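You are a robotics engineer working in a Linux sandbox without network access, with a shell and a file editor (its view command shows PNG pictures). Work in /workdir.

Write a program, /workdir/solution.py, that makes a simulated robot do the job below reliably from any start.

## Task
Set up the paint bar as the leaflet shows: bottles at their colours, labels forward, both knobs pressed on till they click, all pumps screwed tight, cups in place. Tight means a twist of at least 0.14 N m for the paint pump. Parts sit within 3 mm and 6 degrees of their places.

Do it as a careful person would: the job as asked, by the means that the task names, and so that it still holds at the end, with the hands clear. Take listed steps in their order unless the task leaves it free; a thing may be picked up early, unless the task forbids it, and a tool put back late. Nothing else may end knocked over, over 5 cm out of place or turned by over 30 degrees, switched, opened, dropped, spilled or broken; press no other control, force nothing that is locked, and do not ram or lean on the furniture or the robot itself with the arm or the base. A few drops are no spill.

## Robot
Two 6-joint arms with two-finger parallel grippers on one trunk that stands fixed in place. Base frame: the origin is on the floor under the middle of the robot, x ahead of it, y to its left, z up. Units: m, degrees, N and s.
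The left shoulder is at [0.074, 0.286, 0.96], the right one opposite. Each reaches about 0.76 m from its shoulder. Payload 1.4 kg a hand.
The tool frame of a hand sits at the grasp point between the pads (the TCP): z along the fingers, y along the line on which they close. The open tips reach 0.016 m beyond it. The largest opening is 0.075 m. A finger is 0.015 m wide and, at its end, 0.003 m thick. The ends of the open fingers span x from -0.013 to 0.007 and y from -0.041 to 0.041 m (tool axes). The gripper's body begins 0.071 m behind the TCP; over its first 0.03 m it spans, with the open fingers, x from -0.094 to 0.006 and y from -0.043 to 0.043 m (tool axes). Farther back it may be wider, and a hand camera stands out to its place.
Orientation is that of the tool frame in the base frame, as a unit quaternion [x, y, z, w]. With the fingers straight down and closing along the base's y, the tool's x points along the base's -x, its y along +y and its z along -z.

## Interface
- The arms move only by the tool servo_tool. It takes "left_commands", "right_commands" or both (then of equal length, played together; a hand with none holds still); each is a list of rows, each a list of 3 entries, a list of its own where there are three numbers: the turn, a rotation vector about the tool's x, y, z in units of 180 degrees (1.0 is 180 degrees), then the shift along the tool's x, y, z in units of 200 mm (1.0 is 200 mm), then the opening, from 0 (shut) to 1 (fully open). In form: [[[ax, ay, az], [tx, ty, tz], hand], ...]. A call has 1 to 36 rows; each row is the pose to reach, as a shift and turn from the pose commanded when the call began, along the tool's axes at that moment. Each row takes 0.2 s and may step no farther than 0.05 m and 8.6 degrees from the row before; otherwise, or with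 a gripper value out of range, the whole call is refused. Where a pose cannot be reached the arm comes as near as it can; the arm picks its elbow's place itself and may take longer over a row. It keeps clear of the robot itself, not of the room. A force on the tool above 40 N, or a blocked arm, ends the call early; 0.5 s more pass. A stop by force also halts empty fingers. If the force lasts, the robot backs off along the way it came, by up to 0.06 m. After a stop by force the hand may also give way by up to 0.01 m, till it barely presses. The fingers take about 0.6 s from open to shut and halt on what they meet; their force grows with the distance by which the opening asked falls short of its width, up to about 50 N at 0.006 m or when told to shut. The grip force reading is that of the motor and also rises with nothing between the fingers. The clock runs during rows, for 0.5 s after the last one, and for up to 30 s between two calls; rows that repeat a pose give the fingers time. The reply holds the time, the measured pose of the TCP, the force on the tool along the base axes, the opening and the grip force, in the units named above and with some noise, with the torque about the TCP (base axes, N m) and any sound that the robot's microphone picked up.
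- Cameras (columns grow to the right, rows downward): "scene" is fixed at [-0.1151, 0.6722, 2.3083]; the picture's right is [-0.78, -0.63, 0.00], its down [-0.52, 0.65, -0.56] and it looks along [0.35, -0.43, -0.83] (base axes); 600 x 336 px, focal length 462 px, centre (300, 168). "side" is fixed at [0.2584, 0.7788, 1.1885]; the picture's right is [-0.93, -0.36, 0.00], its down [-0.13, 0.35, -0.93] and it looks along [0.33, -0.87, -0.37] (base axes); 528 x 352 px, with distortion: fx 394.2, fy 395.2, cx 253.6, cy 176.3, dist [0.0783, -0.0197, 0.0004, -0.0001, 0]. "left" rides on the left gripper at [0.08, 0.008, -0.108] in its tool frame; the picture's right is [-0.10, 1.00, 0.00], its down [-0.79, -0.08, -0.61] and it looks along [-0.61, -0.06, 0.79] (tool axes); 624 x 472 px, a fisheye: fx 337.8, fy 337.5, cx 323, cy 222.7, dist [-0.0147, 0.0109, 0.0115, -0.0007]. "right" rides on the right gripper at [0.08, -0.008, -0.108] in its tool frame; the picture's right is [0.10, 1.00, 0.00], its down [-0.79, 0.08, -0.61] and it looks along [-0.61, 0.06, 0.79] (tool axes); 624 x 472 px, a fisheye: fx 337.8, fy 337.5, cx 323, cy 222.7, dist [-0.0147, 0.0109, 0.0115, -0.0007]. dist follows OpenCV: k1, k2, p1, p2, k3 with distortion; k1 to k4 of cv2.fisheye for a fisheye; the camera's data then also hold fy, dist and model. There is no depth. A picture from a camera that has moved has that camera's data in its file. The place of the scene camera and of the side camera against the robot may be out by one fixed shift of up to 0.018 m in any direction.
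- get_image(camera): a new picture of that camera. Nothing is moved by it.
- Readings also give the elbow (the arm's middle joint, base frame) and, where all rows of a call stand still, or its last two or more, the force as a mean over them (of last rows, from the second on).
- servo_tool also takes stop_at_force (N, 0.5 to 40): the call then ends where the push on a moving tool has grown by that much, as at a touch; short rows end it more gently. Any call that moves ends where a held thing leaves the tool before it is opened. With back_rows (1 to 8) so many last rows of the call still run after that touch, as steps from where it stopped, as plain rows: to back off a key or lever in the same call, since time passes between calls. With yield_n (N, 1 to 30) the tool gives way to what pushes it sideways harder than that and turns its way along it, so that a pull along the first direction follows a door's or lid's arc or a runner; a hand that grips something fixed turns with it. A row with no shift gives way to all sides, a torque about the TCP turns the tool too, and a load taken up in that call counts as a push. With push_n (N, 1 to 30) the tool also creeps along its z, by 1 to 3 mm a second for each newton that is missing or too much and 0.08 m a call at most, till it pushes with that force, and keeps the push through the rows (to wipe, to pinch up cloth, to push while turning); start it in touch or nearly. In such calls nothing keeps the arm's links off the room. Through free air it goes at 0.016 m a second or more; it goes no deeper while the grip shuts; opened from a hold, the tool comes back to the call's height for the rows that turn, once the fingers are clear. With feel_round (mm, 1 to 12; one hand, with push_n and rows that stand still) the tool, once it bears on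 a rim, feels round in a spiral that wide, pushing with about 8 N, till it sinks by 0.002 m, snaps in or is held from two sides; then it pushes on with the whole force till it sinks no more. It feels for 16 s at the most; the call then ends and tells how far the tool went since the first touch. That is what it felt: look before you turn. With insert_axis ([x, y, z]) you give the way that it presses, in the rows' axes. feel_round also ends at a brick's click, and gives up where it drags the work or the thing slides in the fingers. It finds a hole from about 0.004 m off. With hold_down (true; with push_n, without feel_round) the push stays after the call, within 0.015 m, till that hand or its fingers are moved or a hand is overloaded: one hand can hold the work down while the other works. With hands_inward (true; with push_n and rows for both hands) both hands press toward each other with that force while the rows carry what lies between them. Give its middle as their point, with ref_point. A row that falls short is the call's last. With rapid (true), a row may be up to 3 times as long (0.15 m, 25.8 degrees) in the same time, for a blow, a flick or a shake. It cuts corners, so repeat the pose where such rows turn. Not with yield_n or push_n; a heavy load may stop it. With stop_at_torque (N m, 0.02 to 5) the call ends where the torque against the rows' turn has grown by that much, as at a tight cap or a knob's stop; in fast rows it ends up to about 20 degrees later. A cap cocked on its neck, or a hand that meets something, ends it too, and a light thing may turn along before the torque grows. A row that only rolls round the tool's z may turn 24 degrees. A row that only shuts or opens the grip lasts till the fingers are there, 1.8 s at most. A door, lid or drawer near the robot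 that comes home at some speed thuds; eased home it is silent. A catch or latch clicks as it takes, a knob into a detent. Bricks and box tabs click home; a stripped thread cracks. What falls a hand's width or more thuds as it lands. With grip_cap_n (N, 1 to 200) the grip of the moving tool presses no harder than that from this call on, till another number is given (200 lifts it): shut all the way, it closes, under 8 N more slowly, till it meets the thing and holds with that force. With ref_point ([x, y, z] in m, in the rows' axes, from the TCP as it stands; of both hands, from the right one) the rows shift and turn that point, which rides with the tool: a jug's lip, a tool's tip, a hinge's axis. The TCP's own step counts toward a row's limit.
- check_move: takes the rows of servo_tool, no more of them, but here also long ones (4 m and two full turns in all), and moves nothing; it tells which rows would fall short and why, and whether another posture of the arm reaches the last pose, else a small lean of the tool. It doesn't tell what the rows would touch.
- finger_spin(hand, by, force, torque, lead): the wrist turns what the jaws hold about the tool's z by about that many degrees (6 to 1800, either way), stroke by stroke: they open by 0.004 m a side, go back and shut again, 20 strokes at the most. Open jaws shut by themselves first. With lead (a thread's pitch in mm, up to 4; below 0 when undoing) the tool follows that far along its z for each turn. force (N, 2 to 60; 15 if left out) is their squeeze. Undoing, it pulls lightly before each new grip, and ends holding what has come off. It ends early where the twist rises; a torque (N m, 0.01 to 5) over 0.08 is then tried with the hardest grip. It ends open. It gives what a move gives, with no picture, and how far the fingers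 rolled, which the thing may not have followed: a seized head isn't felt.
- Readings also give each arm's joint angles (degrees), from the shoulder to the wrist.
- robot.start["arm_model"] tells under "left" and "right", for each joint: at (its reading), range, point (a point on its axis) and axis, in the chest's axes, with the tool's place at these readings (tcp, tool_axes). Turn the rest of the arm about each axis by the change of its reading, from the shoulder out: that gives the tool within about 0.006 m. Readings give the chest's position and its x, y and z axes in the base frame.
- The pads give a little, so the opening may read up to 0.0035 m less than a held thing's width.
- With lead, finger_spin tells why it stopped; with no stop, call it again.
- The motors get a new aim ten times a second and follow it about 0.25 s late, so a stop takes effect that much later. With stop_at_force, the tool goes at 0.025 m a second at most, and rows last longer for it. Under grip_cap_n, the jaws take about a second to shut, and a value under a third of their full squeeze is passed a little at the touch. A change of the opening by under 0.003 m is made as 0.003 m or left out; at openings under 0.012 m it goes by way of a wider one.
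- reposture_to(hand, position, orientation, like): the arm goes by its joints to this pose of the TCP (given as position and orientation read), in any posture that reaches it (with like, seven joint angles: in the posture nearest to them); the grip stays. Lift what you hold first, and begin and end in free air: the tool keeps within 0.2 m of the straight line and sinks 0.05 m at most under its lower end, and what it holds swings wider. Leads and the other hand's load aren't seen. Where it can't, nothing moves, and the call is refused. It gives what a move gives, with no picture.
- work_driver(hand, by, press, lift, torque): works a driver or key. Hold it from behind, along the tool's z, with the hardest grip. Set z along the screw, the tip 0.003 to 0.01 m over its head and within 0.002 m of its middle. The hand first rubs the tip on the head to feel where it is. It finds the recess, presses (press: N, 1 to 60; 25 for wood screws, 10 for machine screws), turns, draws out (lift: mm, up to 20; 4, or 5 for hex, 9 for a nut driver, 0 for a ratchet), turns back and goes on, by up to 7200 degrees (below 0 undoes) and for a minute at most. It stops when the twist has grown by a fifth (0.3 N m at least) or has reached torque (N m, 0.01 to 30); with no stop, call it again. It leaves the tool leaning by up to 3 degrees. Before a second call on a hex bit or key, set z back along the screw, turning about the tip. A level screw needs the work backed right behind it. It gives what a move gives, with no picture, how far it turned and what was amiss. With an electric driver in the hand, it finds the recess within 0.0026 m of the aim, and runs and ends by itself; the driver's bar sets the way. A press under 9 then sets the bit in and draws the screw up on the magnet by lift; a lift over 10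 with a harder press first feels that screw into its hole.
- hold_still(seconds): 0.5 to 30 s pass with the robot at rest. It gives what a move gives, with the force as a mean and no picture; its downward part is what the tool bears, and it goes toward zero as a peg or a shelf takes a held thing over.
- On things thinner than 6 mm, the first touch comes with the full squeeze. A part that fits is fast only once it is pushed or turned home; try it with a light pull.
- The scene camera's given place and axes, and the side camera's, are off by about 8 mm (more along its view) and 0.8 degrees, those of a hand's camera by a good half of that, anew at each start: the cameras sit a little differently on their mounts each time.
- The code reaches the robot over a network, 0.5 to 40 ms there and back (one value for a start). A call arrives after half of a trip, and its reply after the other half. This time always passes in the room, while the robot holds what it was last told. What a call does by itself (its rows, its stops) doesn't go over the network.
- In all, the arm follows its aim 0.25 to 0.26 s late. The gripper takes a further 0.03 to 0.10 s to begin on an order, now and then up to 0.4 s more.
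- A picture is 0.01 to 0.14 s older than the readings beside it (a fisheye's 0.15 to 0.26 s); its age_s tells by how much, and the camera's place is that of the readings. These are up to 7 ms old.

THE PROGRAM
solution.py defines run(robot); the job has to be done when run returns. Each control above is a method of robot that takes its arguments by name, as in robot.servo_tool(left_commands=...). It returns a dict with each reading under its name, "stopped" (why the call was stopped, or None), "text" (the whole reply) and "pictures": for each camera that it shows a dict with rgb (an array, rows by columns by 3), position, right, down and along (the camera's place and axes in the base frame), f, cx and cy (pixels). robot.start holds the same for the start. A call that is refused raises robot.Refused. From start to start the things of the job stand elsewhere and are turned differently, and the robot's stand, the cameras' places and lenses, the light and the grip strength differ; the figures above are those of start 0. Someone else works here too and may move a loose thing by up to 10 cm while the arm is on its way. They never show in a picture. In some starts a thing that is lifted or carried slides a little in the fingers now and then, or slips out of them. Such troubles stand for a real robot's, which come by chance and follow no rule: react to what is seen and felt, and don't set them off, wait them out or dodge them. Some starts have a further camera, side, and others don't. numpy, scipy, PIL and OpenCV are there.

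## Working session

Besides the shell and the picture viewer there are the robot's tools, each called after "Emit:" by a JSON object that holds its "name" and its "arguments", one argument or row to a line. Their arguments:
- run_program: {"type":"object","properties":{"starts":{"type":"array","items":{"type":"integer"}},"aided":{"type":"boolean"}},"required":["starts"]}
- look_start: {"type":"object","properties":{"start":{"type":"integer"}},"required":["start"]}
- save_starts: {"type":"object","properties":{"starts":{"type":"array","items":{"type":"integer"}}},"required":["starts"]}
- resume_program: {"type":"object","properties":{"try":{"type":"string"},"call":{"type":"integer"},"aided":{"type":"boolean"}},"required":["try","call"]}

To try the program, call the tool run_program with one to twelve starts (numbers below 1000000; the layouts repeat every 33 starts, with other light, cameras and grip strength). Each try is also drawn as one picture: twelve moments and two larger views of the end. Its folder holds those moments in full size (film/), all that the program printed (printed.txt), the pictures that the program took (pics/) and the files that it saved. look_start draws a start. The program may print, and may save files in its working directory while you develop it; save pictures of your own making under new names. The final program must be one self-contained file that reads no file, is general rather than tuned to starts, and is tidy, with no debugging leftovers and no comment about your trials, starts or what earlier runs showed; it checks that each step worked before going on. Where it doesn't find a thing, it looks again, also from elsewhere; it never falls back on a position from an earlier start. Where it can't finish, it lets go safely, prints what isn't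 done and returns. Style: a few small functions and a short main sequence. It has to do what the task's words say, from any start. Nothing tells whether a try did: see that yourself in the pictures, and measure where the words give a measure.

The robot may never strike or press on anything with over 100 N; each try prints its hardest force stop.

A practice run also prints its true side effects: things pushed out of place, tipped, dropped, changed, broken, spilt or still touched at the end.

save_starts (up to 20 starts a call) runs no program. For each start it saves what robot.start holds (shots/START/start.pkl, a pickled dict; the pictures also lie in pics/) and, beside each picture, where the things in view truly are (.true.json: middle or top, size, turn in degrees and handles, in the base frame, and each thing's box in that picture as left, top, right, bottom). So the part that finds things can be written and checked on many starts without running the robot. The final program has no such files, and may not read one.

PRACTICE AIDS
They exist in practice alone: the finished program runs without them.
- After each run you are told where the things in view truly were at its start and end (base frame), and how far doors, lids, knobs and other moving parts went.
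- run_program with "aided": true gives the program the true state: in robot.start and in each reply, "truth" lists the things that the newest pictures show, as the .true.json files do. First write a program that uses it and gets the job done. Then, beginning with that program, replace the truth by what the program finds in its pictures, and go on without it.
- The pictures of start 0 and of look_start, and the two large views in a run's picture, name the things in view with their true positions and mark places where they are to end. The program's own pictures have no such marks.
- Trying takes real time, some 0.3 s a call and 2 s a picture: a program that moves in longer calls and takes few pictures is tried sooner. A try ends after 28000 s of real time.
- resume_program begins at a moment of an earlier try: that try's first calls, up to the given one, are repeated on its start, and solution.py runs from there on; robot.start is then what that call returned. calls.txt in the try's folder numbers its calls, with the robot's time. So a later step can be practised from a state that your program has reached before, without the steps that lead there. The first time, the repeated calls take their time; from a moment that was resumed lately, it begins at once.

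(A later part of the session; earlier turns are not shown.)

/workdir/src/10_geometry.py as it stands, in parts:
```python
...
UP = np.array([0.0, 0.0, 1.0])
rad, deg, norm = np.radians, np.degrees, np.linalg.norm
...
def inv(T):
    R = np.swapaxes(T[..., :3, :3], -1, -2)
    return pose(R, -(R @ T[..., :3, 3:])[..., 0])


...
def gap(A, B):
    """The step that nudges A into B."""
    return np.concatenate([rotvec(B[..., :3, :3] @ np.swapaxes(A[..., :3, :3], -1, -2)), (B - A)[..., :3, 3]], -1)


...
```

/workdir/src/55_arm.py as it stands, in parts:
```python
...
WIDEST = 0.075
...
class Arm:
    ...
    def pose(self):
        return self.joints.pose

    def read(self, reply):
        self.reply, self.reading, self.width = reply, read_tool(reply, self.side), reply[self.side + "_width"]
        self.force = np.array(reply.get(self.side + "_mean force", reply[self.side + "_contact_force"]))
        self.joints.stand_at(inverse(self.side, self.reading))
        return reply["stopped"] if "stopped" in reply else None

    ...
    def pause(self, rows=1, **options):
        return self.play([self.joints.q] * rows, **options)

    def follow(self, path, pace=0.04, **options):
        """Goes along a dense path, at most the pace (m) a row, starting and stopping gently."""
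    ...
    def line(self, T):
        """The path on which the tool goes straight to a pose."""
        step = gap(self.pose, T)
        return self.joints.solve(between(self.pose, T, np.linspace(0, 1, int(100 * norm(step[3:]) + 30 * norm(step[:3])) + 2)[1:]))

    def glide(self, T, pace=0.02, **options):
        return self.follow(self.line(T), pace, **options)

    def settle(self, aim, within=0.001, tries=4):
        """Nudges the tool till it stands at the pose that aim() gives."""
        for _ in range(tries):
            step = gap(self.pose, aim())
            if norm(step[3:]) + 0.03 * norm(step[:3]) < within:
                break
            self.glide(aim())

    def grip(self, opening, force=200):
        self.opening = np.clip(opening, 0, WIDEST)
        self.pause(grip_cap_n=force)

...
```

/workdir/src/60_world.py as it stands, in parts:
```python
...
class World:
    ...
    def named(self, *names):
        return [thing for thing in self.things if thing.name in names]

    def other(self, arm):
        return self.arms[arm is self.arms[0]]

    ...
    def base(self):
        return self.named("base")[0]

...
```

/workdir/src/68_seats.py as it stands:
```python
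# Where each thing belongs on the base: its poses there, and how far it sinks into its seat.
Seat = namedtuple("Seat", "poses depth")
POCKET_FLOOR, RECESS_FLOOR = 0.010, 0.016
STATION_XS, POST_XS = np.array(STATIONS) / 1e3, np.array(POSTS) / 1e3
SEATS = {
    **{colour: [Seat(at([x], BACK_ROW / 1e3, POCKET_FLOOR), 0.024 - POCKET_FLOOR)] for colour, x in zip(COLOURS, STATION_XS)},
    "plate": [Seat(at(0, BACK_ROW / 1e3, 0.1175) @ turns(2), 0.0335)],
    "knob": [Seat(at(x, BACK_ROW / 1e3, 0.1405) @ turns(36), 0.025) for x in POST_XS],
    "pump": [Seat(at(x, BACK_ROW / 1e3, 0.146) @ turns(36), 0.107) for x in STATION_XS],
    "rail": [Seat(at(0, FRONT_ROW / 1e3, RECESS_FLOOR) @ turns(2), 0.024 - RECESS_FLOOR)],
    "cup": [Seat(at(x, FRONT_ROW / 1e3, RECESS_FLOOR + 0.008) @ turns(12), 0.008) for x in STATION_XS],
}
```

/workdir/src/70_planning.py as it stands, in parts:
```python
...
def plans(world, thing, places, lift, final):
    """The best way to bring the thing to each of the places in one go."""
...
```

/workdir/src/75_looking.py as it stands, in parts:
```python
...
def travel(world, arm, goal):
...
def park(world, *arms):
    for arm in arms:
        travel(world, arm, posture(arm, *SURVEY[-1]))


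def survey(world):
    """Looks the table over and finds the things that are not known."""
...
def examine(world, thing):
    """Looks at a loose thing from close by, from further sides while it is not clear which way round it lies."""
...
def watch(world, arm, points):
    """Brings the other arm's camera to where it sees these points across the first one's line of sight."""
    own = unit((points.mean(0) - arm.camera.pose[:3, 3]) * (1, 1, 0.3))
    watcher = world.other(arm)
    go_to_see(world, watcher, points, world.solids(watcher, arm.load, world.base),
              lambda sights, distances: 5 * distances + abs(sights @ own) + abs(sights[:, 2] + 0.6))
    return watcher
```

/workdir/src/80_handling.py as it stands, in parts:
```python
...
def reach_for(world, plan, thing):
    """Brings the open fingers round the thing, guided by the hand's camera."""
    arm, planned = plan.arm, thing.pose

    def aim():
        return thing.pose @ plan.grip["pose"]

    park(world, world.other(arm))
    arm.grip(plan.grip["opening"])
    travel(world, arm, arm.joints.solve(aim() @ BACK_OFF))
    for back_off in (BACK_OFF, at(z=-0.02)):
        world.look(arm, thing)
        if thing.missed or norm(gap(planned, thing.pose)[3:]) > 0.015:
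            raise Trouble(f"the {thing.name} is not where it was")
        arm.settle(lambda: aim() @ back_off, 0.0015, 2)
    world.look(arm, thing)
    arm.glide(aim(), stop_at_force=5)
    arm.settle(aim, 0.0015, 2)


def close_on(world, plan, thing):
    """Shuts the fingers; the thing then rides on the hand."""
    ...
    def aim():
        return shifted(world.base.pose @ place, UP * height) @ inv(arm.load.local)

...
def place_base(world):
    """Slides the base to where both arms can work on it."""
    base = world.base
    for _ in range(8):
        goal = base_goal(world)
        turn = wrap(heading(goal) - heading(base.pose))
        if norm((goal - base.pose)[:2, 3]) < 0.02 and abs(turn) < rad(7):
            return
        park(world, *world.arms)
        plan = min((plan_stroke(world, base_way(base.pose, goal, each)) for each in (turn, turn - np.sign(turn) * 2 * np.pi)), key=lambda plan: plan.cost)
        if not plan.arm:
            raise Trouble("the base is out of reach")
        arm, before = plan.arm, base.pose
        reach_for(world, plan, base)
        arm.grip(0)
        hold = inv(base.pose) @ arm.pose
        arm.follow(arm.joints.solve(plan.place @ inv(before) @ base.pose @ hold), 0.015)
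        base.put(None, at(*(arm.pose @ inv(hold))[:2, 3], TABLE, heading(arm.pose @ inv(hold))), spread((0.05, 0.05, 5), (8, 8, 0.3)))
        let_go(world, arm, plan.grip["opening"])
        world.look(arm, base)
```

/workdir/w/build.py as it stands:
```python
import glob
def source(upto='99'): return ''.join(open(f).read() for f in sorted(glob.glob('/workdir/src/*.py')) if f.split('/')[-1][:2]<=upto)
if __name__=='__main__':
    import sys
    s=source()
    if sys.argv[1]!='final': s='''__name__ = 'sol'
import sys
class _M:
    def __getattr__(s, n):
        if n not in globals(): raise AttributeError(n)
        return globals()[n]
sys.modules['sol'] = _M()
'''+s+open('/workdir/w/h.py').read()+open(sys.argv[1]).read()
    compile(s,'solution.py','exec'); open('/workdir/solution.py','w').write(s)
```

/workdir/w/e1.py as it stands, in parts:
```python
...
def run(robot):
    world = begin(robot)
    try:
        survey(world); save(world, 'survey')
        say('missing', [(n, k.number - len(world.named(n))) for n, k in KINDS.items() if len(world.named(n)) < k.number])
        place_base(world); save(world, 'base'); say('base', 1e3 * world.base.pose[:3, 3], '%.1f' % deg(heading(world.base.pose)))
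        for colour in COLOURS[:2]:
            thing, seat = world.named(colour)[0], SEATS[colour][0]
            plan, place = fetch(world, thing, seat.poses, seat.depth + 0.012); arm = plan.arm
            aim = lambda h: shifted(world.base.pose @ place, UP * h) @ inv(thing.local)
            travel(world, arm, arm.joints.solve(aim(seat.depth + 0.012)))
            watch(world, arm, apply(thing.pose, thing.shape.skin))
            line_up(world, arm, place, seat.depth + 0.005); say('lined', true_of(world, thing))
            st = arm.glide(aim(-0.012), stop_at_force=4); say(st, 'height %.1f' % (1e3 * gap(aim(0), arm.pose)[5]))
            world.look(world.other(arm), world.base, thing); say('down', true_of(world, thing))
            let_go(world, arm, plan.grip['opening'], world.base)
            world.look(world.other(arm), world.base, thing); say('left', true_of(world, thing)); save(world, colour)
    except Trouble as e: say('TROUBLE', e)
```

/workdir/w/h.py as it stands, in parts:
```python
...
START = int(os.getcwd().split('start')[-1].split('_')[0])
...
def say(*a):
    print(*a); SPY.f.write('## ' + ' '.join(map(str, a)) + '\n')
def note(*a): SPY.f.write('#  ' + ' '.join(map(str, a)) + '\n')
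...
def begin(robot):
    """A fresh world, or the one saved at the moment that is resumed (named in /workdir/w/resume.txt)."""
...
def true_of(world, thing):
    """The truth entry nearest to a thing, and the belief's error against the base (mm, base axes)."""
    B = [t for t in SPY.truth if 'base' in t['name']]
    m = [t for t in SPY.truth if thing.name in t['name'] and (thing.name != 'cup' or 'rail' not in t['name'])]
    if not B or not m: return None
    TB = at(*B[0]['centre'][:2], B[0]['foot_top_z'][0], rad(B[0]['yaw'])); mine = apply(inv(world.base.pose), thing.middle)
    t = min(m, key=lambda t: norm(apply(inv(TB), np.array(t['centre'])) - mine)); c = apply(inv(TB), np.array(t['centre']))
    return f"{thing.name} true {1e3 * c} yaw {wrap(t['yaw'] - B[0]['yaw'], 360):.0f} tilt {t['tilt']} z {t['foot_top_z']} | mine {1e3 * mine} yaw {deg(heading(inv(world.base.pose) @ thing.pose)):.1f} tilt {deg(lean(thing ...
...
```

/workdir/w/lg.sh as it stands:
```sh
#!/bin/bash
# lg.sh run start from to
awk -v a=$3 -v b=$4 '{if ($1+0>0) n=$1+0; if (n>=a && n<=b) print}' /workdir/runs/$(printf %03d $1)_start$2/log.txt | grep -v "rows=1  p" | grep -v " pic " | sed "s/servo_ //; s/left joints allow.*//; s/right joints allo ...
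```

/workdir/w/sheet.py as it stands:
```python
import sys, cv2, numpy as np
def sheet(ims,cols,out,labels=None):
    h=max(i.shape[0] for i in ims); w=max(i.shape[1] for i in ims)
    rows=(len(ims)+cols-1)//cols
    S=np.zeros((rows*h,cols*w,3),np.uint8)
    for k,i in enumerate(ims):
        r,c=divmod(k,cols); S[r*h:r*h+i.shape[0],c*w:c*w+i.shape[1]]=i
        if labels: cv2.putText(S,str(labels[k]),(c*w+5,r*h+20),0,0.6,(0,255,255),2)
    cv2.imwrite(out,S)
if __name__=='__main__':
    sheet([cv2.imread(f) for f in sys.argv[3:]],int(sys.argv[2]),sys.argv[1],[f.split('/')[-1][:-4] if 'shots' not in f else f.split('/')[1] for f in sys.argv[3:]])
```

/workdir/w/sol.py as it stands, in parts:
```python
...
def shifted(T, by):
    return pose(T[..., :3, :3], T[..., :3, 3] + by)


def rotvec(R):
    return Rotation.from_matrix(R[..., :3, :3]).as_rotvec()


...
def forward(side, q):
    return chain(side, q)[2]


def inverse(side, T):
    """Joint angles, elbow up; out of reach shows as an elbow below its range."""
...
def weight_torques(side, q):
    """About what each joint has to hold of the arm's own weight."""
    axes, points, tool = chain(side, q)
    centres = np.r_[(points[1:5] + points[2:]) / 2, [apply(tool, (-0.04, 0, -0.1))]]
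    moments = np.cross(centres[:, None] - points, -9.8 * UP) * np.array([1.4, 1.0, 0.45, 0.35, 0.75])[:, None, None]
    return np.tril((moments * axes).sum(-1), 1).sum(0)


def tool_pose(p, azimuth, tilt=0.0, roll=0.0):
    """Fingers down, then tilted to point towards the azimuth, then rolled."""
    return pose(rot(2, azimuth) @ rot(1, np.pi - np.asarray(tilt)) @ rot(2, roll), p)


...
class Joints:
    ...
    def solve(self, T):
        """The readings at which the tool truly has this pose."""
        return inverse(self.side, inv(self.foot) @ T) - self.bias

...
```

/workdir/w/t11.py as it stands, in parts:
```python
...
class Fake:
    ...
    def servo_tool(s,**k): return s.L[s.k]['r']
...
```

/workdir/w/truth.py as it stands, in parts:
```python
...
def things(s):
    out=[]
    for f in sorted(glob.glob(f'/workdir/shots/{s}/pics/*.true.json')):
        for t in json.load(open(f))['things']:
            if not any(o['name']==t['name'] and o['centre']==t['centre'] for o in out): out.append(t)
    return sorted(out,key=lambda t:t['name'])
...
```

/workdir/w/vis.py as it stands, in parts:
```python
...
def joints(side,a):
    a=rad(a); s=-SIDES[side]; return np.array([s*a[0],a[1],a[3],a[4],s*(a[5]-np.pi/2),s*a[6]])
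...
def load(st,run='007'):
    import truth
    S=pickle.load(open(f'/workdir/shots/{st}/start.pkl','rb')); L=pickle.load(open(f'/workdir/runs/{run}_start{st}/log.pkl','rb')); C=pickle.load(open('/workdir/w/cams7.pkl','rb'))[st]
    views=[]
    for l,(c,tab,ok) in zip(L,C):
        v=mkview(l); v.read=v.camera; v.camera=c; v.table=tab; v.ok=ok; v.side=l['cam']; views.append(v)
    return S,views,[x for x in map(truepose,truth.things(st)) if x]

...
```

View /workdir/w/a.png

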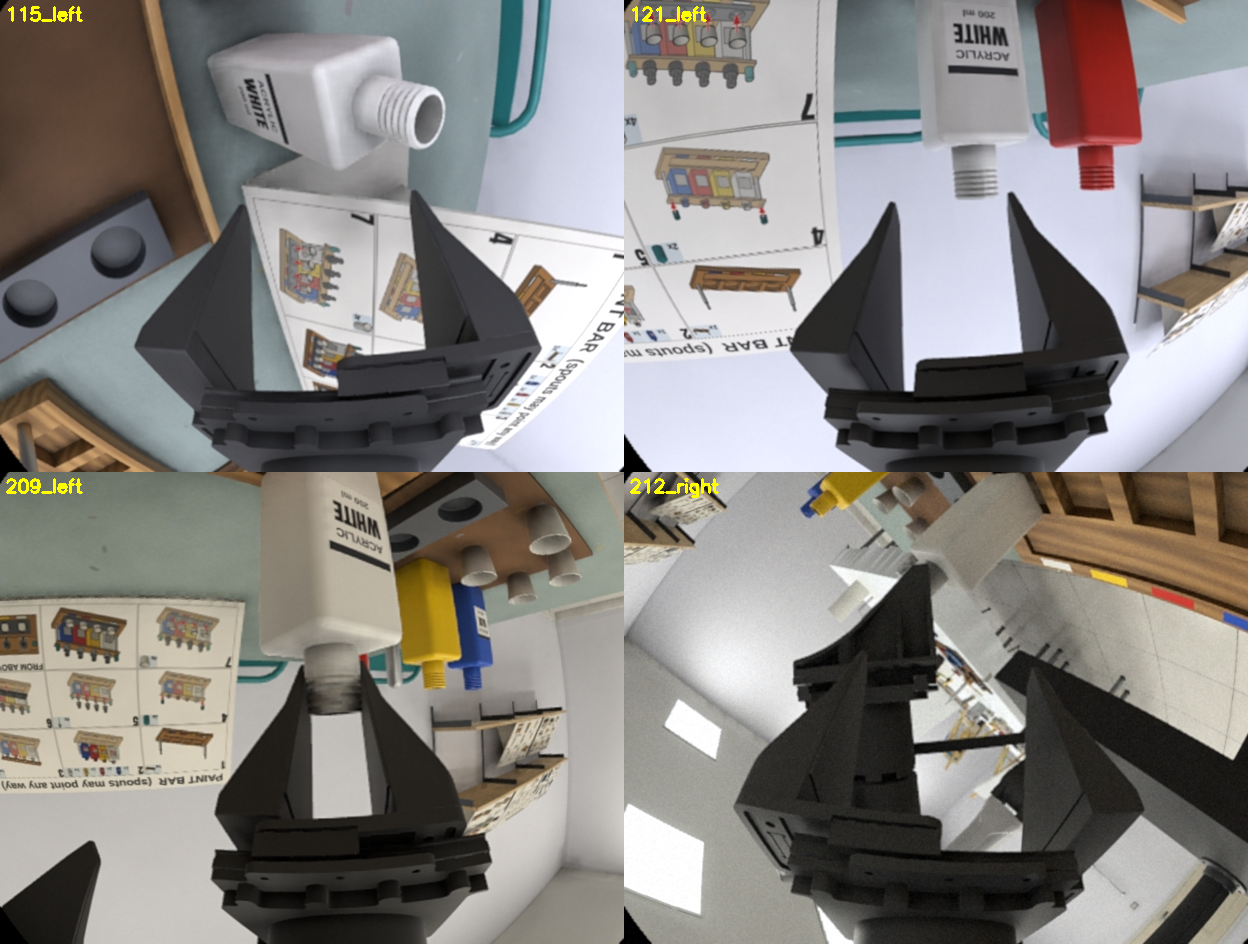

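```bash
cd /workdir; w/lg.sh 10 13 51 139 | grep -E "w=1[0-9]|w=0|##" | cut -c1-120; w/lg.sh 10 13 176 191 | cut -c1-100
python - <<'E'
p='src/68_seats.py'; s=open(p).read(); s=s.replace("0.010, 0.016","0.008, 0.016"); open(p,'w').write(s)
p='src/80_handling.py'; s=open(p).read()
s=s.replace("if thing.missed or norm(gap(planned","if norm(gap(planned")
s=s.replace('''        arm.follow(arm.joints.solve(plan.place @ inv(before) @ base.pose @ hold), 0.015)
''','''        tools = plan.place @ inv(before) @ base.pose @ hold
        arm.follow(arm.joints.solve(tools), 0.015)
        arm.settle(lambda: tools[-1], 0.004, 2)
''')
open(p,'w').write(s)
p='src/75_looking.py'; s=open(p).read()
s=s.replace('''    watcher = world.other(arm)
''','''    watcher = world.other(arm)
    watcher.grip(WIDEST)
''').replace("abs(sights @ own) + abs(sights[:, 2] + 0.6))","0.5 * abs(sights @ own) + 3 * abs(sights[:, 2] + 0.75))")
open(p,'w').write(s)
p='w/e1.py'; s=open(p).read()
s=s.replace("COLOURS[:2]","COLOURS")
s=s.replace('''            st = arm.glide(aim(-0.012), stop_at_force=4); say(st, 'height %.1f' % (1e3 * gap(aim(0), arm.pose)[5]))
''','''            a = world.rng.uniform(0, 6.28) + START; off = 0.0025 * np.array([np.cos(a), np.sin(a), 0])
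            arm.settle(lambda: shifted(aim(seat.depth + 0.005), off)); where = lambda: (1e3 * gap(aim(0), arm.pose)[3:], deg(gap(aim(0), arm.pose)[:3]))
            st = arm.glide(shifted(aim(-0.004), off), 0.002, stop_at_force=2); say('touch', *where())
            if where()[0][2] > 4:
                t = SPY.t; arm.pause(3, push_n=6, feel_round=5, insert_axis=(-arm.pose[2, :3]).tolist()); say('felt', *where(), '%.0f s' % (SPY.t - t)); note(SPY.last['text'][-500:])
''').replace("say('down', true_of(world, thing))","note('down', true_of(world, thing))").replace("say('lined'","note('lined'").replace("say('left', true_of(world, thing))","say(true_of(world, thing)[:60])")
open(p,'w').write(s)
E
python w/build.py w/e1.py
```

```text
66 t=81.9 l rows=1 {'grip_cap_n': 200} p=[476.9 164.2 771.3] F=[-0.8, 0.3, 0.9] w=16.3 
67 t=88.1 l rows=28 p=[417.8 133. 769.2] F=[-2.3, -0.6, 0.5] w=16.3 
68 t=93.8 l rows=26 p=[413.7 173.1 773.6] F=[-1.4, -0.7, 3.0] w=17.0 
89 t=114.8 l rows=1 {'grip_cap_n': 200} p=[406. 172.8 771.3] F=[0.7, 0.2, 2.4] w=16.3 
90 t=116.6 l rows=6 p=[411.7 172.6 771.4] F=[-3.1, 1.2, 3.1] w=16.3 
111 t=136.5 l rows=1 {'grip_cap_n': 200} p=[408.1 172.7 769.9] F=[-0.3, 0.6, 0.7] w=16.3 
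112 t=138.0 l rows=5 p=[414.6 171.8 770. ] F=[-2.8, 1.5, 2.0] w=16.3 
134 t=160.3 l rows=1 {'grip_cap_n': 200} p=[414.4 172. 770.1] F=[0.1, -0.8, 1.9] w=16.3 
135 t=161.6 l rows=4 p=[418.2 171.2 770.4] F=[-1.2, -0.9, 2.0] w=16.3 
## [base] call 139 t=164 cpu=25
## base [383.2 175.4 740.2] -94.8
## lined white true [-96.9 28.7 96. ] yaw -2 tilt 2 z [0.767, 0.905] | mine [-97.9 30.5 96.6] yaw -0
191 t=209.0 l rows=2 {'saf': 4} p=[428.6 265.5 894.7] F=[-0.5, 0.0, 1.8] w=23.0 stopped in row 2 (le
## stopped in row 2 (left hand): the force on the tool changed by as much as was asked; the commande
```

Emit:
{"name": "run_program", "arguments": {
  "starts": [0,13,22],
  "aided": true
}}

```text
start 0: the program ran to its end; ended at 343 s after 280 calls; force stops 0; side effects: pb blue is still touched; picture: runs/011_start0/film.png
truly, at the start (base frame, m): paint bar base middle [0.553, -0.079, 0.816], turned -95.0 degrees; white paint bottle middle [0.726, 0.201, 0.808], turned -83.0 degrees; portion cup middle [0.46, 0.313, 0.762], turned -90.0 degrees; yellow paint bottle middle [0.535, 0.225, 0.814], turned -94.0 degrees; portion cup middle [0.457, 0.204, 0.762], turned 136.0 degrees; red paint bottle middle [0.717, 0.285, 0.808], turned -167.0 degrees; portion cup middle [0.39, 0.313, 0.762], turned -90.0 degrees; blue paint bottle middle [0.535, 0.313, 0.814], turned -96.0 degrees; portion cup middle [0.372, 0.199, 0.762], turned 154.0 degrees; neck plate middle [0.511, -0.309, 0.758], turned 2.0 degrees; cup rail middle [0.51, 0.137, 0.754], turned 0.0 degrees; paint pump middle [0.424, -0.411, 0.761], turned -14.0 degrees; paint pump middle [0.486, -0.473, 0.823], turned 2.0 degrees; paint pump middle [0.591, -0.43, 0.761], turned -67.0 degrees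; paint pump middle [0.727, -0.374, 0.755], turned -25.0 degrees; post knob middle [0.463, -0.357, 0.755], turned 37.0 degrees
truly, at the end (base frame, m): paint bar base middle [0.411, -0.089, 0.816], turned -90.0 degrees; white paint bottle middle [0.457, 0.002, 0.832], turned -88.0 degrees; portion cup middle [0.46, 0.313, 0.762], turned -90.0 degrees; yellow paint bottle middle [0.442, -0.057, 0.816], turned -90.0 degrees; portion cup middle [0.457, 0.204, 0.762], turned 136.0 degrees; red paint bottle middle [0.442, -0.122, 0.816], turned -90.0 degrees; portion cup middle [0.39, 0.313, 0.762], turned -90.0 degrees; blue paint bottle middle [0.521, 0.313, 0.821], turned -96.0 degrees; portion cup middle [0.372, 0.199, 0.762], turned 154.0 degrees; neck plate middle [0.511, -0.309, 0.758], turned 2.0 degrees; cup rail middle [0.51, 0.137, 0.754], turned 0.0 degrees; paint pump middle [0.424, -0.411, 0.761], turned -14.0 degrees; paint pump middle [0.486, -0.473, 0.823], turned 2.0 degrees; paint pump middle [0.591, -0.43, 0.761], turned -67.0 degrees; paint pump middle [0.727, -0.374, 0.755], turned -25.0 degrees; post knob middle [0.463, -0.357, 0.755], turned 37.0 degrees
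[survey] call 50 t=47 cpu=19
missing []
[base] call 74 t=89 cpu=20
base [403.5 -90.1 740.3] -90.6
white plan left 2.3 True tilt 60 signs [ 4.1 -0.3  0.  -0.5]
touch [ 3.6 -5.5 18.1] [-0.4 -0.4 -0. ]
felt [ 8.  -2.9 17.1] [-1.1 -3.1  0.1] 17 s
white true [-91.  46.  92.] yaw 2 tilt 0 z [0.764, 0.9] | mi
[white] call 126 t=160 cpu=21
yellow plan left 1.8 True tilt 30 signs [ 5.  -2.5  0.  -0.9]
touch [ 0.4  3.9 20.9] [ 0.6  0.4 -0. ]
felt [-2.8  7.1  0.9] [-3.8 -1.7 -1.9] 14 s
yellow true [-33.  31.  76.] yaw 0 tilt 0 z [0.748, 0.884] |
[yellow] call 187 t=229 cpu=22
red plan left 3.0 True tilt 75 signs [ 1.1 -6.4 -1.4  0. ]
touch [ 1.1  1.6 12.9] [ 0.2  1.2 -0.3]
felt [-1.9  0.4 -1.2] [ 0.4 -3.8 -1.6] 19 s
red true [33. 31. 76.] yaw 0 tilt 0 z [0.748, 0.884] | mine 
[red] call 254 t=314 cpu=24
blue plan left 1.8 True tilt 45 signs [ 5.1 -0.9  0.  -0.3]
TROUBLE the left arm finds no free way

start 13: the program ran to its end; ended at 248 s after 200 calls; force stops 0; side effects: none; picture: runs/011_start13/film.png
truly, at the start (base frame, m): paint bar base middle [0.491, 0.194, 0.816], turned 155.0 degrees; white paint bottle middle [0.625, 0.475, 0.814], turned -85.0 degrees; portion cup middle [0.458, 0.589, 0.762], turned 152.0 degrees; yellow paint bottle middle [0.524, 0.468, 0.814], turned -179.0 degrees; portion cup middle [0.46, 0.483, 0.762], turned -90.0 degrees; red paint bottle middle [0.717, 0.513, 0.808], turned -136.0 degrees; portion cup middle [0.39, 0.563, 0.762], turned -90.0 degrees; blue paint bottle middle [0.535, 0.563, 0.814], turned -96.0 degrees; portion cup middle [0.372, 0.465, 0.762], turned 33.0 degrees; neck plate middle [0.511, -0.048, 0.758], turned 0.0 degrees; cup rail middle [0.51, 0.387, 0.754], turned 0.0 degrees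; paint pump middle [0.418, -0.235, 0.761], turned -168.0 degrees; paint pump middle [0.479, -0.21, 0.823], turned 0.0 degrees; paint pump middle [0.533, -0.254, 0.761], turned 123.0 degrees; paint pump middle [0.662, -0.176, 0.761], turned -78.0 degrees; post knob middle [0.397, -0.147, 0.755], turned -88.0 degrees
truly, at the end (base frame, m): paint bar base middle [0.401, 0.17, 0.816], turned -89.0 degrees; white paint bottle middle [0.379, 0.269, 0.788], turned -89.0 degrees; portion cup middle [0.458, 0.589, 0.762], turned 152.0 degrees; yellow paint bottle middle [0.431, 0.204, 0.816], turned -87.0 degrees; portion cup middle [0.46, 0.483, 0.762], turned -90.0 degrees; red paint bottle middle [0.717, 0.513, 0.808], turned -136.0 degrees; portion cup middle [0.39, 0.563, 0.762], turned -90.0 degrees; blue paint bottle middle [0.535, 0.563, 0.814], turned -96.0 degrees; portion cup middle [0.372, 0.465, 0.762], turned 33.0 degrees; neck plate middle [0.511, -0.048, 0.758], turned 0.0 degrees; cup rail middle [0.51, 0.387, 0.754], turned 0.0 degrees; paint pump middle [0.418, -0.235, 0.761], turned -168.0 degrees; paint pump middle [0.479, -0.21, 0.823], turned 0.0 degrees; paint pump middle [0.533, -0.254, 0.761], turned 123.0 degrees; paint pump middle [0.662, -0.176, 0.761], turned -78.0 degrees; post knob middle [0.397, -0.147, 0.755], turned -88.0 degrees
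[survey] call 50 t=45 cpu=20
missing []
[base] call 73 t=95 cpu=20
base [397.5 170.5 740.3] -88.5
white plan left 1.8 True tilt 45 signs [ 2.6 -1.4  0.   0. ]
touch [ 6.6  0.8 15.3] [-0.4 -1.2  0. ]
felt [ 1.5 -2.3 13.6] [ 1.  -5.4  1.2] 17 s
white true [-99.4 -20.3  48. ] yaw 0 tilt 90 z [0.764, 0.812
[white] call 137 t=163 cpu=22
yellow plan left 1.6 True tilt 30 signs [ 0.5 -3.8 -0.9  0. ]
touch [-0.1  2.3  4.9] [-0.3 -0.7 -0.2]
felt [-1.6 -1.2  0. ] [ 1.2 -1.8 -0.1] 18 s
yellow true [-33.5  30.6  76. ] yaw 2 tilt 0 z [0.748, 0.884
[yellow] call 200 t=248 cpu=27
TROUBLE the right arm finds no free way

start 22: the program ran to its end; ended at 333 s after 294 calls; force stops 0; side effects: pb blue is still touched; picture: runs/011_start22/film.png
truly, at the start (base frame, m): paint bar base middle [0.543, -0.079, 0.816], turned -86.0 degrees; white paint bottle middle [0.718, 0.222, 0.808], turned 26.0 degrees; portion cup middle [0.46, 0.313, 0.762], turned -90.0 degrees; yellow paint bottle middle [0.533, 0.215, 0.814], turned -154.0 degrees; portion cup middle [0.46, 0.233, 0.762], turned -90.0 degrees; red paint bottle middle [0.625, 0.313, 0.814], turned -87.0 degrees; portion cup middle [0.403, 0.304, 0.762], turned -169.0 degrees; blue paint bottle middle [0.535, 0.313, 0.814], turned -96.0 degrees; portion cup middle [0.39, 0.233, 0.762], turned -90.0 degrees; neck plate middle [0.522, -0.312, 0.758], turned -2.0 degrees; cup rail middle [0.51, 0.137, 0.754], turned 0.0 degrees; paint pump middle [0.385, -0.431, 0.758], turned -158.0 degrees; paint pump middle [0.5, -0.445, 0.761], turned -95.0 degrees; paint pump middle [0.573, -0.509, 0.761], turned -107.0 degrees; paint pump middle [0.641, -0.407, 0.761], turned -54.0 degrees; post knob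 middle [0.414, -0.377, 0.761], turned -92.0 degrees
truly, at the end (base frame, m): paint bar base middle [0.4, -0.089, 0.816], turned -91.0 degrees; white paint bottle middle [0.513, -0.038, 0.764], turned 95.0 degrees; portion cup middle [0.46, 0.313, 0.762], turned -90.0 degrees; yellow paint bottle middle [0.382, -0.041, 0.83], turned -117.0 degrees; portion cup middle [0.46, 0.233, 0.762], turned -90.0 degrees; red paint bottle middle [0.506, -0.141, 0.776], turned -98.0 degrees; portion cup middle [0.403, 0.304, 0.762], turned -169.0 degrees; blue paint bottle middle [0.524, 0.312, 0.825], turned -96.0 degrees; portion cup middle [0.39, 0.233, 0.762], turned -90.0 degrees; neck plate middle [0.522, -0.312, 0.758], turned -2.0 degrees; cup rail middle [0.51, 0.137, 0.754], turned 0.0 degrees; paint pump middle [0.385, -0.431, 0.758], turned -158.0 degrees; paint pump middle [0.5, -0.445, 0.761], turned -95.0 degrees; paint pump middle [0.573, -0.509, 0.761], turned -107.0 degrees; paint pump middle [0.641, -0.407, 0.761], turned -54.0 degrees; post knob middle [0.414, -0.377, 0.761], turned -92.0 degrees
[survey] call 50 t=45 cpu=19
missing [('pump', 1)]
[base] call 71 t=85 cpu=19
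base [405.7 -93.3 740.3] -91.7
white plan left 3.1 True tilt 60 signs [ 0.7  0.  -1.3 -3.3]
touch [-2.9  6.2 15.1] [1.3 0.3 0.2]
felt [-1.9 12.4 13.5] [-4.1 -1.4 -2.6] 18 s
white true [-31.5  30.5  48. ] yaw -29 tilt 90 z [0.764, 0.8
[white] call 136 t=161 cpu=20
yellow plan left 1.6 True tilt 30 signs [ 1.7 -2.9 -0.4 -0.2]
touch [ 9.3 -2.3 34.5] [-0.3 -3.8  0.6]
felt [ 7.2 -0.1 31.6] [-0.9 -4.2  0.8] 6 s
yellow true [-47.7 -17.8  90. ] yaw -27 tilt 11 z [0.757, 0.
[yellow] call 201 t=232 cpu=22
red plan left 2.1 True tilt 45 signs [ 2.2 -1.   0.  -0.1]
touch [-5.9  3.3 16.5] [ 0.5  1.5 -0.6]
felt [-6.3  0.6 14.7] [ 0.4 -2.2  1.2] 17 s
red true [ 50.1 106.9  36. ] yaw -7 tilt 108 z [0.731, 0.821
[red] call 266 t=303 cpu=24
blue plan left 2.3 True tilt 45 signs [ 4.3 -1.1  0.  -0.3]
TROUBLE the left arm finds no free way
```

```bash
cd /workdir; W=170 w/lg.sh 11 0 85 126;  W=170 w/lg.sh 11 13 118 134
```

```text
# look 85 l whi 0.26/77!(2)
86 t=110.0 l rows=2 p=[691.9 185.5 887.1] F=[-0.1, -0.7, 0.8] w=50.0 
# look 88 l whi 0.28/62!(1)
89 t=111.7 l rows=2 p=[706.5 195.1 873.3] F=[-2.1, -0.2, 0.4] w=50.0 
# look 92 l whi 0.29/61!(1)
93 t=114.6 l rows=2 {'saf': 5} p=[724.2 201.9 869.2] F=[-2.3, 1.5, 0.1] w=50.0 
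94 t=115.5 l rows=1 {'grip_cap_n': 200} p=[725.1 201.9 869.3] F=[0.1, -0.2, 1.9] w=23.2 
95 t=116.4 l rows=2 p=[714.7 204.2 873.5] F=[-1.8, -0.3, -2.9] w=23.2 
# look 97 l whi 0.39/53(2)
# width 0.0232
98 t=118.2 l rows=2 p=[714.6 203.7 887.2] F=[0.4, 0.3, -3.2] w=23.2 
99 t=120.3 l rows=7 p=[637.4 73.9 961.9] F=[-0.7, 0.6, -3.2] w=23.2 
100 t=122.4 l rows=8 p=[450.2 2.4 904.8] F=[0.7, -0.7, -2.9] w=23.2 
101 t=123.3 r rows=1 {'grip_cap_n': 200} p=[ 264.9 -472.8 1028.6] F=[0.3, 0.3, -0.5] w=75.0 
102 t=127.3 r rows=17 p=[492.7 -73. 913.9] F=[-0.6, 0.3, 0.1] w=75.0 
# look 104 l bas 0.33/50!(1) whi 0.28/53!(0)
# look 106 r bas 0.63/76(2) whi 0.42/62(2)
# look 112 l bas 0.43/63!(1) whi 0.26/53!(0) cup 0.40/32!(0)
# look 114 r bas 0.59/75(1) whi 0.47/61(1)
# lined white true [-99. 32. 96.] yaw 1 tilt 1 z [0.767, 0.904] | mine [-98.8 31.9 98.4] yaw 0.2 tilt 0.3
119 t=138.6 l rows=18 {'saf': 2} p=[445.2 -0.5 894.1] F=[-0.2, -0.7, 1.2] w=23.2 stopped in row 9 (left hand): the force on the tool changed by as much 
## touch [ 3.6 -5.5 18.1] [-0.4 -0.4 -0. ]
120 t=156.0 l rows=3 {'push_n': 6, 'feel_round': 5, 'insert_axis': [0.863756548140515, 0.011916043992892476, 0.5037684323575053]} p=[450.9 4.1 893. ] F=[-1.3, 1.0, 3.1] w
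## felt [ 8. -2.9 17.1] [-1.1 -3.1 0.1] 17 s
# .497, -0.011]
right_contact_force: [0.3, 0.2, 0.1]
right_mean force: [0.16, 0.02, 0.04]
right_ft_torque: [0.0, 0.0, 0.03]
right_width: 0.075
right_grasp_force: 0.1
right_joint angles: [10.5, 59.0, 0.0, 49.4, 67.0, 30.5, 0.3]
right_elbow: [0.3018, -0.2551, 1.096]

the left tool went since the first touch: [0.0058, 0.0046, 0.0]
chest position: [-0.0001, -0.0, 0.9601]
chest axes: [[1.0, 0.0, 0.0001], [0.0, 1.0, 0.0], [-0.0001, 0.0, 1.0]]
# look 122 r bas 0.59/72(1) whi 0.42/60(1)
# down white true [-95. 44. 93.] yaw 1 tilt 3 z [0.763, 0.902] | mine [-95.4 43.1 93.9] yaw 0.1 tilt 3.4
123 t=157.7 l rows=1 {'grip_cap_n': 200} p=[449.7 2.5 887.4] F=[0.4, 1.2, 1.0] w=50.0 
124 t=158.8 l rows=3 p=[415. -4.7 889.6] F=[0.1, -0.5, -0.3] w=50.0 
# look 126 r bas 0.55/86(0) whi 0.43/96(1)
## white true [-91. 46. 92.] yaw 2 tilt 0 z [0.764, 0.9] | mi
## [white] call 126 t=160 cpu=21
# look 119 l bas 0.59/20(0) whi 0.47/68(0)
# look 121 r bas 0.60/199(0) whi 0.48/81(0)
# lined white true [-98.5 29.7 96. ] yaw -1 tilt 0 z [0.768, 0.904] | mine [-99.5 31.1 96.4] yaw -0.1 tilt 0.2
130 t=142.4 l rows=18 {'saf': 2} p=[436.4 268.7 893.6] F=[0.4, 0.5, 0.4] w=23.0 stopped in row 11 (left hand): the force on the tool changed by as muc 
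## touch [ 6.6 0.8 15.3] [-0.4 -1.2 0. ]
131 t=159.3 l rows=3 {'push_n': 6, 'feel_round': 5, 'insert_axis': [0.7251555712145988, 0.022141524080233486, 0.688228995645953]} p=[430.8 264.4 892.1] F=[-0.3, 0.5, 4.4]
## felt [ 1.5 -2.3 13.6] [ 1. -5.4 1.2] 17 s
# 046]
right_contact_force: [0.2, -0.2, -0.3]
right_mean force: [0.03, -0.05, -0.07]
right_ft_torque: [0.04, 0.01, -0.01]
right_width: 0.0749
right_grasp_force: 0.1
right_joint angles: [36.3, 38.4, 0.0, 87.2, 2.4, 54.1, 65.8]
right_elbow: [0.208, -0.1907, 1.1671]

the left tool went since the first touch: [-0.0048, -0.002, -0.0009]
chest position: [-0.0002, 0.0, 0.96]
chest axes: [[1.0, 0.0, 0.0001], [0.0, 1.0, 0.0], [-0.0001, 0.0, 1.0]]
# look 133 r bas 0.57/223(0) whi 0.42/69(1)
# down white true [-97.4 36.7 91. ] yaw 0 tilt 5 z [0.761, 0.901] | mine [-97.7 38.2 90.5] yaw 1.1 tilt 5.5
134 t=161.0 l rows=1 {'grip_cap_n': 200} p=[429.2 262.4 889.6] F=[0.2, 1.3, 3.6] w=49.9 
```

```bash
cd /workdir; cat > w/e2.py <<'E'
def wiggle(world, arm, T, count, out, tag):
    rng = world.rng; travel(world, arm, inverse(arm.side, T))
    arm.read(SPY.reposture_to(hand=arm.side, position=T[:3, 3].tolist(), orientation=Rotation.from_matrix(T[:3, :3]).as_quat().tolist()))
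    q0 = inverse(arm.side, T); q = q0.copy(); out.append((tag, arm.side, q, arm.joints.q, 0, arm.reply))
    for k in range(count):
        size = np.exp(rng.uniform(np.log(0.15), np.log(3)))
        d = rad(size) * rng.normal(size=6) * (rng.random(6) < 0.8) * (k % 10 != 9); d = np.clip(d - 0.1 * (q - q0) * (d != 0), -0.06, 0.06); n = int(rng.choice([1, 2, 4, 8])) + (size > 1.5)
        steps = inv(forward(arm.side, q)) @ forward(arm.side, q + np.outer(np.arange(1, n + 1) / n, d))
        rows = [[(rotvec(s) / np.pi).tolist(), (s[:3, 3] / 0.2).tolist(), arm.opening / WIDEST] for s in steps]
        try: arm.read(SPY.servo_tool(**{arm.side + '_commands': rows}))
        except SPY.r.Refused: continue
        q = q + d; out.append((tag, arm.side, q, arm.joints.q, n, arm.reply))

def run(robot):
    world = begin(robot); out = []
    survey(world); L, R = world.arms
    wiggle(world, R, tool_pose([0.42, -0.15, 1.0], 0.3, rad(30)), 70, out, 'R'); park(world, R)
    T = tool_pose([0.42, 0.15, 1.06], -0.3, rad(45)); wiggle(world, L, T, 70, out, 'L')
    thing = world.named('yellow')[0]; examine(world, thing)
    plan = plans(world, thing, thing.pose[None], 0.03, True)[0]; reach_for(world, plan, thing); close_on(world, plan, thing); L.glide(shifted(L.pose, UP * 0.08)); L.load = None; world.things.remove(thing)
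    try: wiggle(world, L, T, 70, out, 'load')
    finally: pickle.dump([(*o[:5], {k: v for k, v in o[5].items() if k.startswith(o[1])}) for o in out], open('wig.pkl', 'wb'))
E
python w/build.py w/e2.py
```

```text
(no output)
```

Emit:
{"name": "run_program", "arguments": {
  "starts": [13,22]
}}

```text
start 13: the program ran to its end; ended at 373 s after 289 calls; force stops 0; side effects: pb yellow is still touched; picture: runs/012_start13/film.png
truly, at the start (base frame, m): paint bar base middle [0.491, 0.194, 0.816], turned 155.0 degrees; white paint bottle middle [0.625, 0.475, 0.814], turned -85.0 degrees; portion cup middle [0.458, 0.589, 0.762], turned 152.0 degrees; yellow paint bottle middle [0.524, 0.468, 0.814], turned -179.0 degrees; portion cup middle [0.46, 0.483, 0.762], turned -90.0 degrees; red paint bottle middle [0.717, 0.513, 0.808], turned -136.0 degrees; portion cup middle [0.39, 0.563, 0.762], turned -90.0 degrees; blue paint bottle middle [0.535, 0.563, 0.814], turned -96.0 degrees; portion cup middle [0.372, 0.465, 0.762], turned 33.0 degrees; neck plate middle [0.511, -0.048, 0.758], turned 0.0 degrees; cup rail middle [0.51, 0.387, 0.754], turned 0.0 degrees; paint pump middle [0.418, -0.235, 0.761], turned -168.0 degrees; paint pump middle [0.479, -0.21, 0.823], turned 0.0 degrees; paint pump middle [0.533, -0.254, 0.761], turned 123.0 degrees; paint pump middle [0.662, -0.176, 0.761], turned -78.0 degrees; post knob middle [0.397, -0.147, 0.755], turned -88.0 degrees
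truly, at the end (base frame, m): paint bar base middle [0.491, 0.194, 0.816], turned 155.0 degrees; white paint bottle middle [0.625, 0.475, 0.814], turned -85.0 degrees; portion cup middle [0.458, 0.589, 0.762], turned 152.0 degrees; yellow paint bottle middle [0.412, 0.156, 1.01], turned 147.0 degrees; portion cup middle [0.46, 0.483, 0.762], turned -90.0 degrees; red paint bottle middle [0.717, 0.513, 0.808], turned -136.0 degrees; portion cup middle [0.39, 0.563, 0.762], turned -90.0 degrees; blue paint bottle middle [0.535, 0.563, 0.814], turned -96.0 degrees; portion cup middle [0.372, 0.465, 0.762], turned 33.0 degrees; neck plate middle [0.511, -0.048, 0.758], turned 0.0 degrees; cup rail middle [0.51, 0.387, 0.754], turned 0.0 degrees; paint pump middle [0.418, -0.235, 0.761], turned -168.0 degrees; paint pump middle [0.479, -0.21, 0.823], turned 0.0 degrees; paint pump middle [0.533, -0.254, 0.761], turned 123.0 degrees; paint pump middle [0.662, -0.176, 0.761], turned -78.0 degrees; post knob middle [0.397, -0.147, 0.755], turned -88.0 degrees

start 22: the program ran to its end; ended at 371 s after 288 calls; force stops 0; side effects: pb yellow is still touched; picture: runs/012_start22/film.png
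truly, at the start (base frame, m): paint bar base middle [0.543, -0.079, 0.816], turned -86.0 degrees; white paint bottle middle [0.718, 0.222, 0.808], turned 26.0 degrees; portion cup middle [0.46, 0.313, 0.762], turned -90.0 degrees; yellow paint bottle middle [0.533, 0.215, 0.814], turned -154.0 degrees; portion cup middle [0.46, 0.233, 0.762], turned -90.0 degrees; red paint bottle middle [0.625, 0.313, 0.814], turned -87.0 degrees; portion cup middle [0.403, 0.304, 0.762], turned -169.0 degrees; blue paint bottle middle [0.535, 0.313, 0.814], turned -96.0 degrees; portion cup middle [0.39, 0.233, 0.762], turned -90.0 degrees; neck plate middle [0.522, -0.312, 0.758], turned -2.0 degrees; cup rail middle [0.51, 0.137, 0.754], turned 0.0 degrees; paint pump middle [0.385, -0.431, 0.758], turned -158.0 degrees; paint pump middle [0.5, -0.445, 0.761], turned -95.0 degrees; paint pump middle [0.573, -0.509, 0.761], turned -107.0 degrees; paint pump middle [0.641, -0.407, 0.761], turned -54.0 degrees; post knob middle [0.414, -0.377, 0.761], turned -92.0 degrees
truly, at the end (base frame, m): paint bar base middle [0.543, -0.079, 0.816], turned -86.0 degrees; white paint bottle middle [0.718, 0.222, 0.808], turned 26.0 degrees; portion cup middle [0.46, 0.313, 0.762], turned -90.0 degrees; yellow paint bottle middle [0.416, 0.152, 1.02], turned -148.0 degrees; portion cup middle [0.46, 0.233, 0.762], turned -90.0 degrees; red paint bottle middle [0.625, 0.313, 0.814], turned -87.0 degrees; portion cup middle [0.403, 0.304, 0.762], turned -169.0 degrees; blue paint bottle middle [0.535, 0.313, 0.814], turned -96.0 degrees; portion cup middle [0.39, 0.233, 0.762], turned -90.0 degrees; neck plate middle [0.522, -0.312, 0.758], turned -2.0 degrees; cup rail middle [0.51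, 0.137, 0.754], turned 0.0 degrees; paint pump middle [0.385, -0.431, 0.758], turned -158.0 degrees; paint pump middle [0.5, -0.445, 0.761], turned -95.0 degrees; paint pump middle [0.573, -0.509, 0.761], turned -107.0 degrees; paint pump middle [0.641, -0.407, 0.761], turned -54.0 degrees; post knob middle [0.414, -0.377, 0.761], turned -92.0 degrees
```

```bash
cd /workdir/w; cat > t23.py <<'E'
from vis import *
ims=[]
for st in (13,22):
    D=pickle.load(open(f'../runs/012_start{st}/wig.pkl','rb'))
    for tag in ('R','L','load'):
        d=[o for o in D if o[0]==tag]; c=deg([o[2] for o in d]); m=deg([o[3] for o in d]); n=np.array([o[4] for o in d])[1:]; e=(c-m); dm=np.diff(m,axis=0)
        print(st,tag,'tau',weight_torques(d[0][1],d[0][3]))
        up=[e[1:][dm[:,j]>0.3,j] for j in range(6)]; dn=[e[1:][dm[:,j]<-0.3,j] for j in range(6)]
        print('  mid',np.array([(u.mean()+v.mean())/2 for u,v in zip(up,dn)]),'half',np.array([(u.mean()-v.mean())/2 for u,v in zip(up,dn)]),'sd',np.array([(u.std()+v.std())/2 for u,v in zip(up,dn)]))
        if tag!='R':
          for j in range(6):
            im=np.full((200,230,3),255,np.uint8); cv2.line(im,(115,0),(115,200),(200,200,200)); e0=np.median(e[:,j])
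            for y in (-.5,0,.5): cv2.line(im,(0,int(100-y*90)),(230,int(100-y*90)),(200,200,200))
            for x,y,k in zip(dm[:,j],e[1:,j],n): cv2.circle(im,(int(115+np.sign(x)*np.sqrt(abs(x))*55),int(100-(y-e0)*90)),2,(0,0,255) if k<=2 else (255,0,0),-1)
            cv2.rectangle(im,(0,0),(229,199),(0,0,0)); ims.append(im)
sheet(ims,6,'a.png')
E
python t23.py
```

```text
13 R tau [ 0.    6.87  5.76  0.7  -0.02 -0.  ]
  mid [-0.01 -0.08 -0.01 -0.04  0.06 -0.03] half [0.17 0.58 0.26 0.22 0.35 0.26] sd [0.09 0.14 0.21 0.24 0.17 0.17]
13 L tau [0.   5.49 6.   0.99 0.03 0.  ]
  mid [-0.03 -0.09 -0.09 -0.09 -0.03  0.02] half [0.23 0.53 0.36 0.35 0.22 0.23] sd [0.12 0.14 0.17 0.23 0.21 0.11]
13 load tau [ 0.    5.46  5.96  0.93  0.03 -0.  ]
  mid [ 0.   -0.66 -0.94 -1.94 -0.17  0.02] half [0.21 0.54 0.36 0.3  0.24 0.31] sd [0.09 0.15 0.24 0.32 0.25 0.15]
22 R tau [ 0.    6.86  5.77  0.71 -0.02 -0.  ]
  mid [-0.04 -0.15 -0.07 -0.02  0.03 -0.02] half [0.18 0.57 0.3  0.18 0.29 0.22] sd [0.08 0.12 0.22 0.18 0.15 0.16]
22 L tau [0.   5.53 5.99 0.98 0.03 0.  ]
  mid [ 0.01 -0.05  0.06 -0.09 -0.   -0.01] half [0.14 0.45 0.27 0.3  0.18 0.32] sd [0.11 0.16 0.24 0.27 0.25 0.19]
22 load tau [ 0.    5.42  5.96  0.94  0.03 -0.  ]
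  mid [-0.01 -0.72 -0.96 -2.23 -0.3   0.07] half [0.24 0.45 0.38 0.33 0.29 0.26] sd [0.12 0.17 0.22 0.35 0.24 0.15]
```

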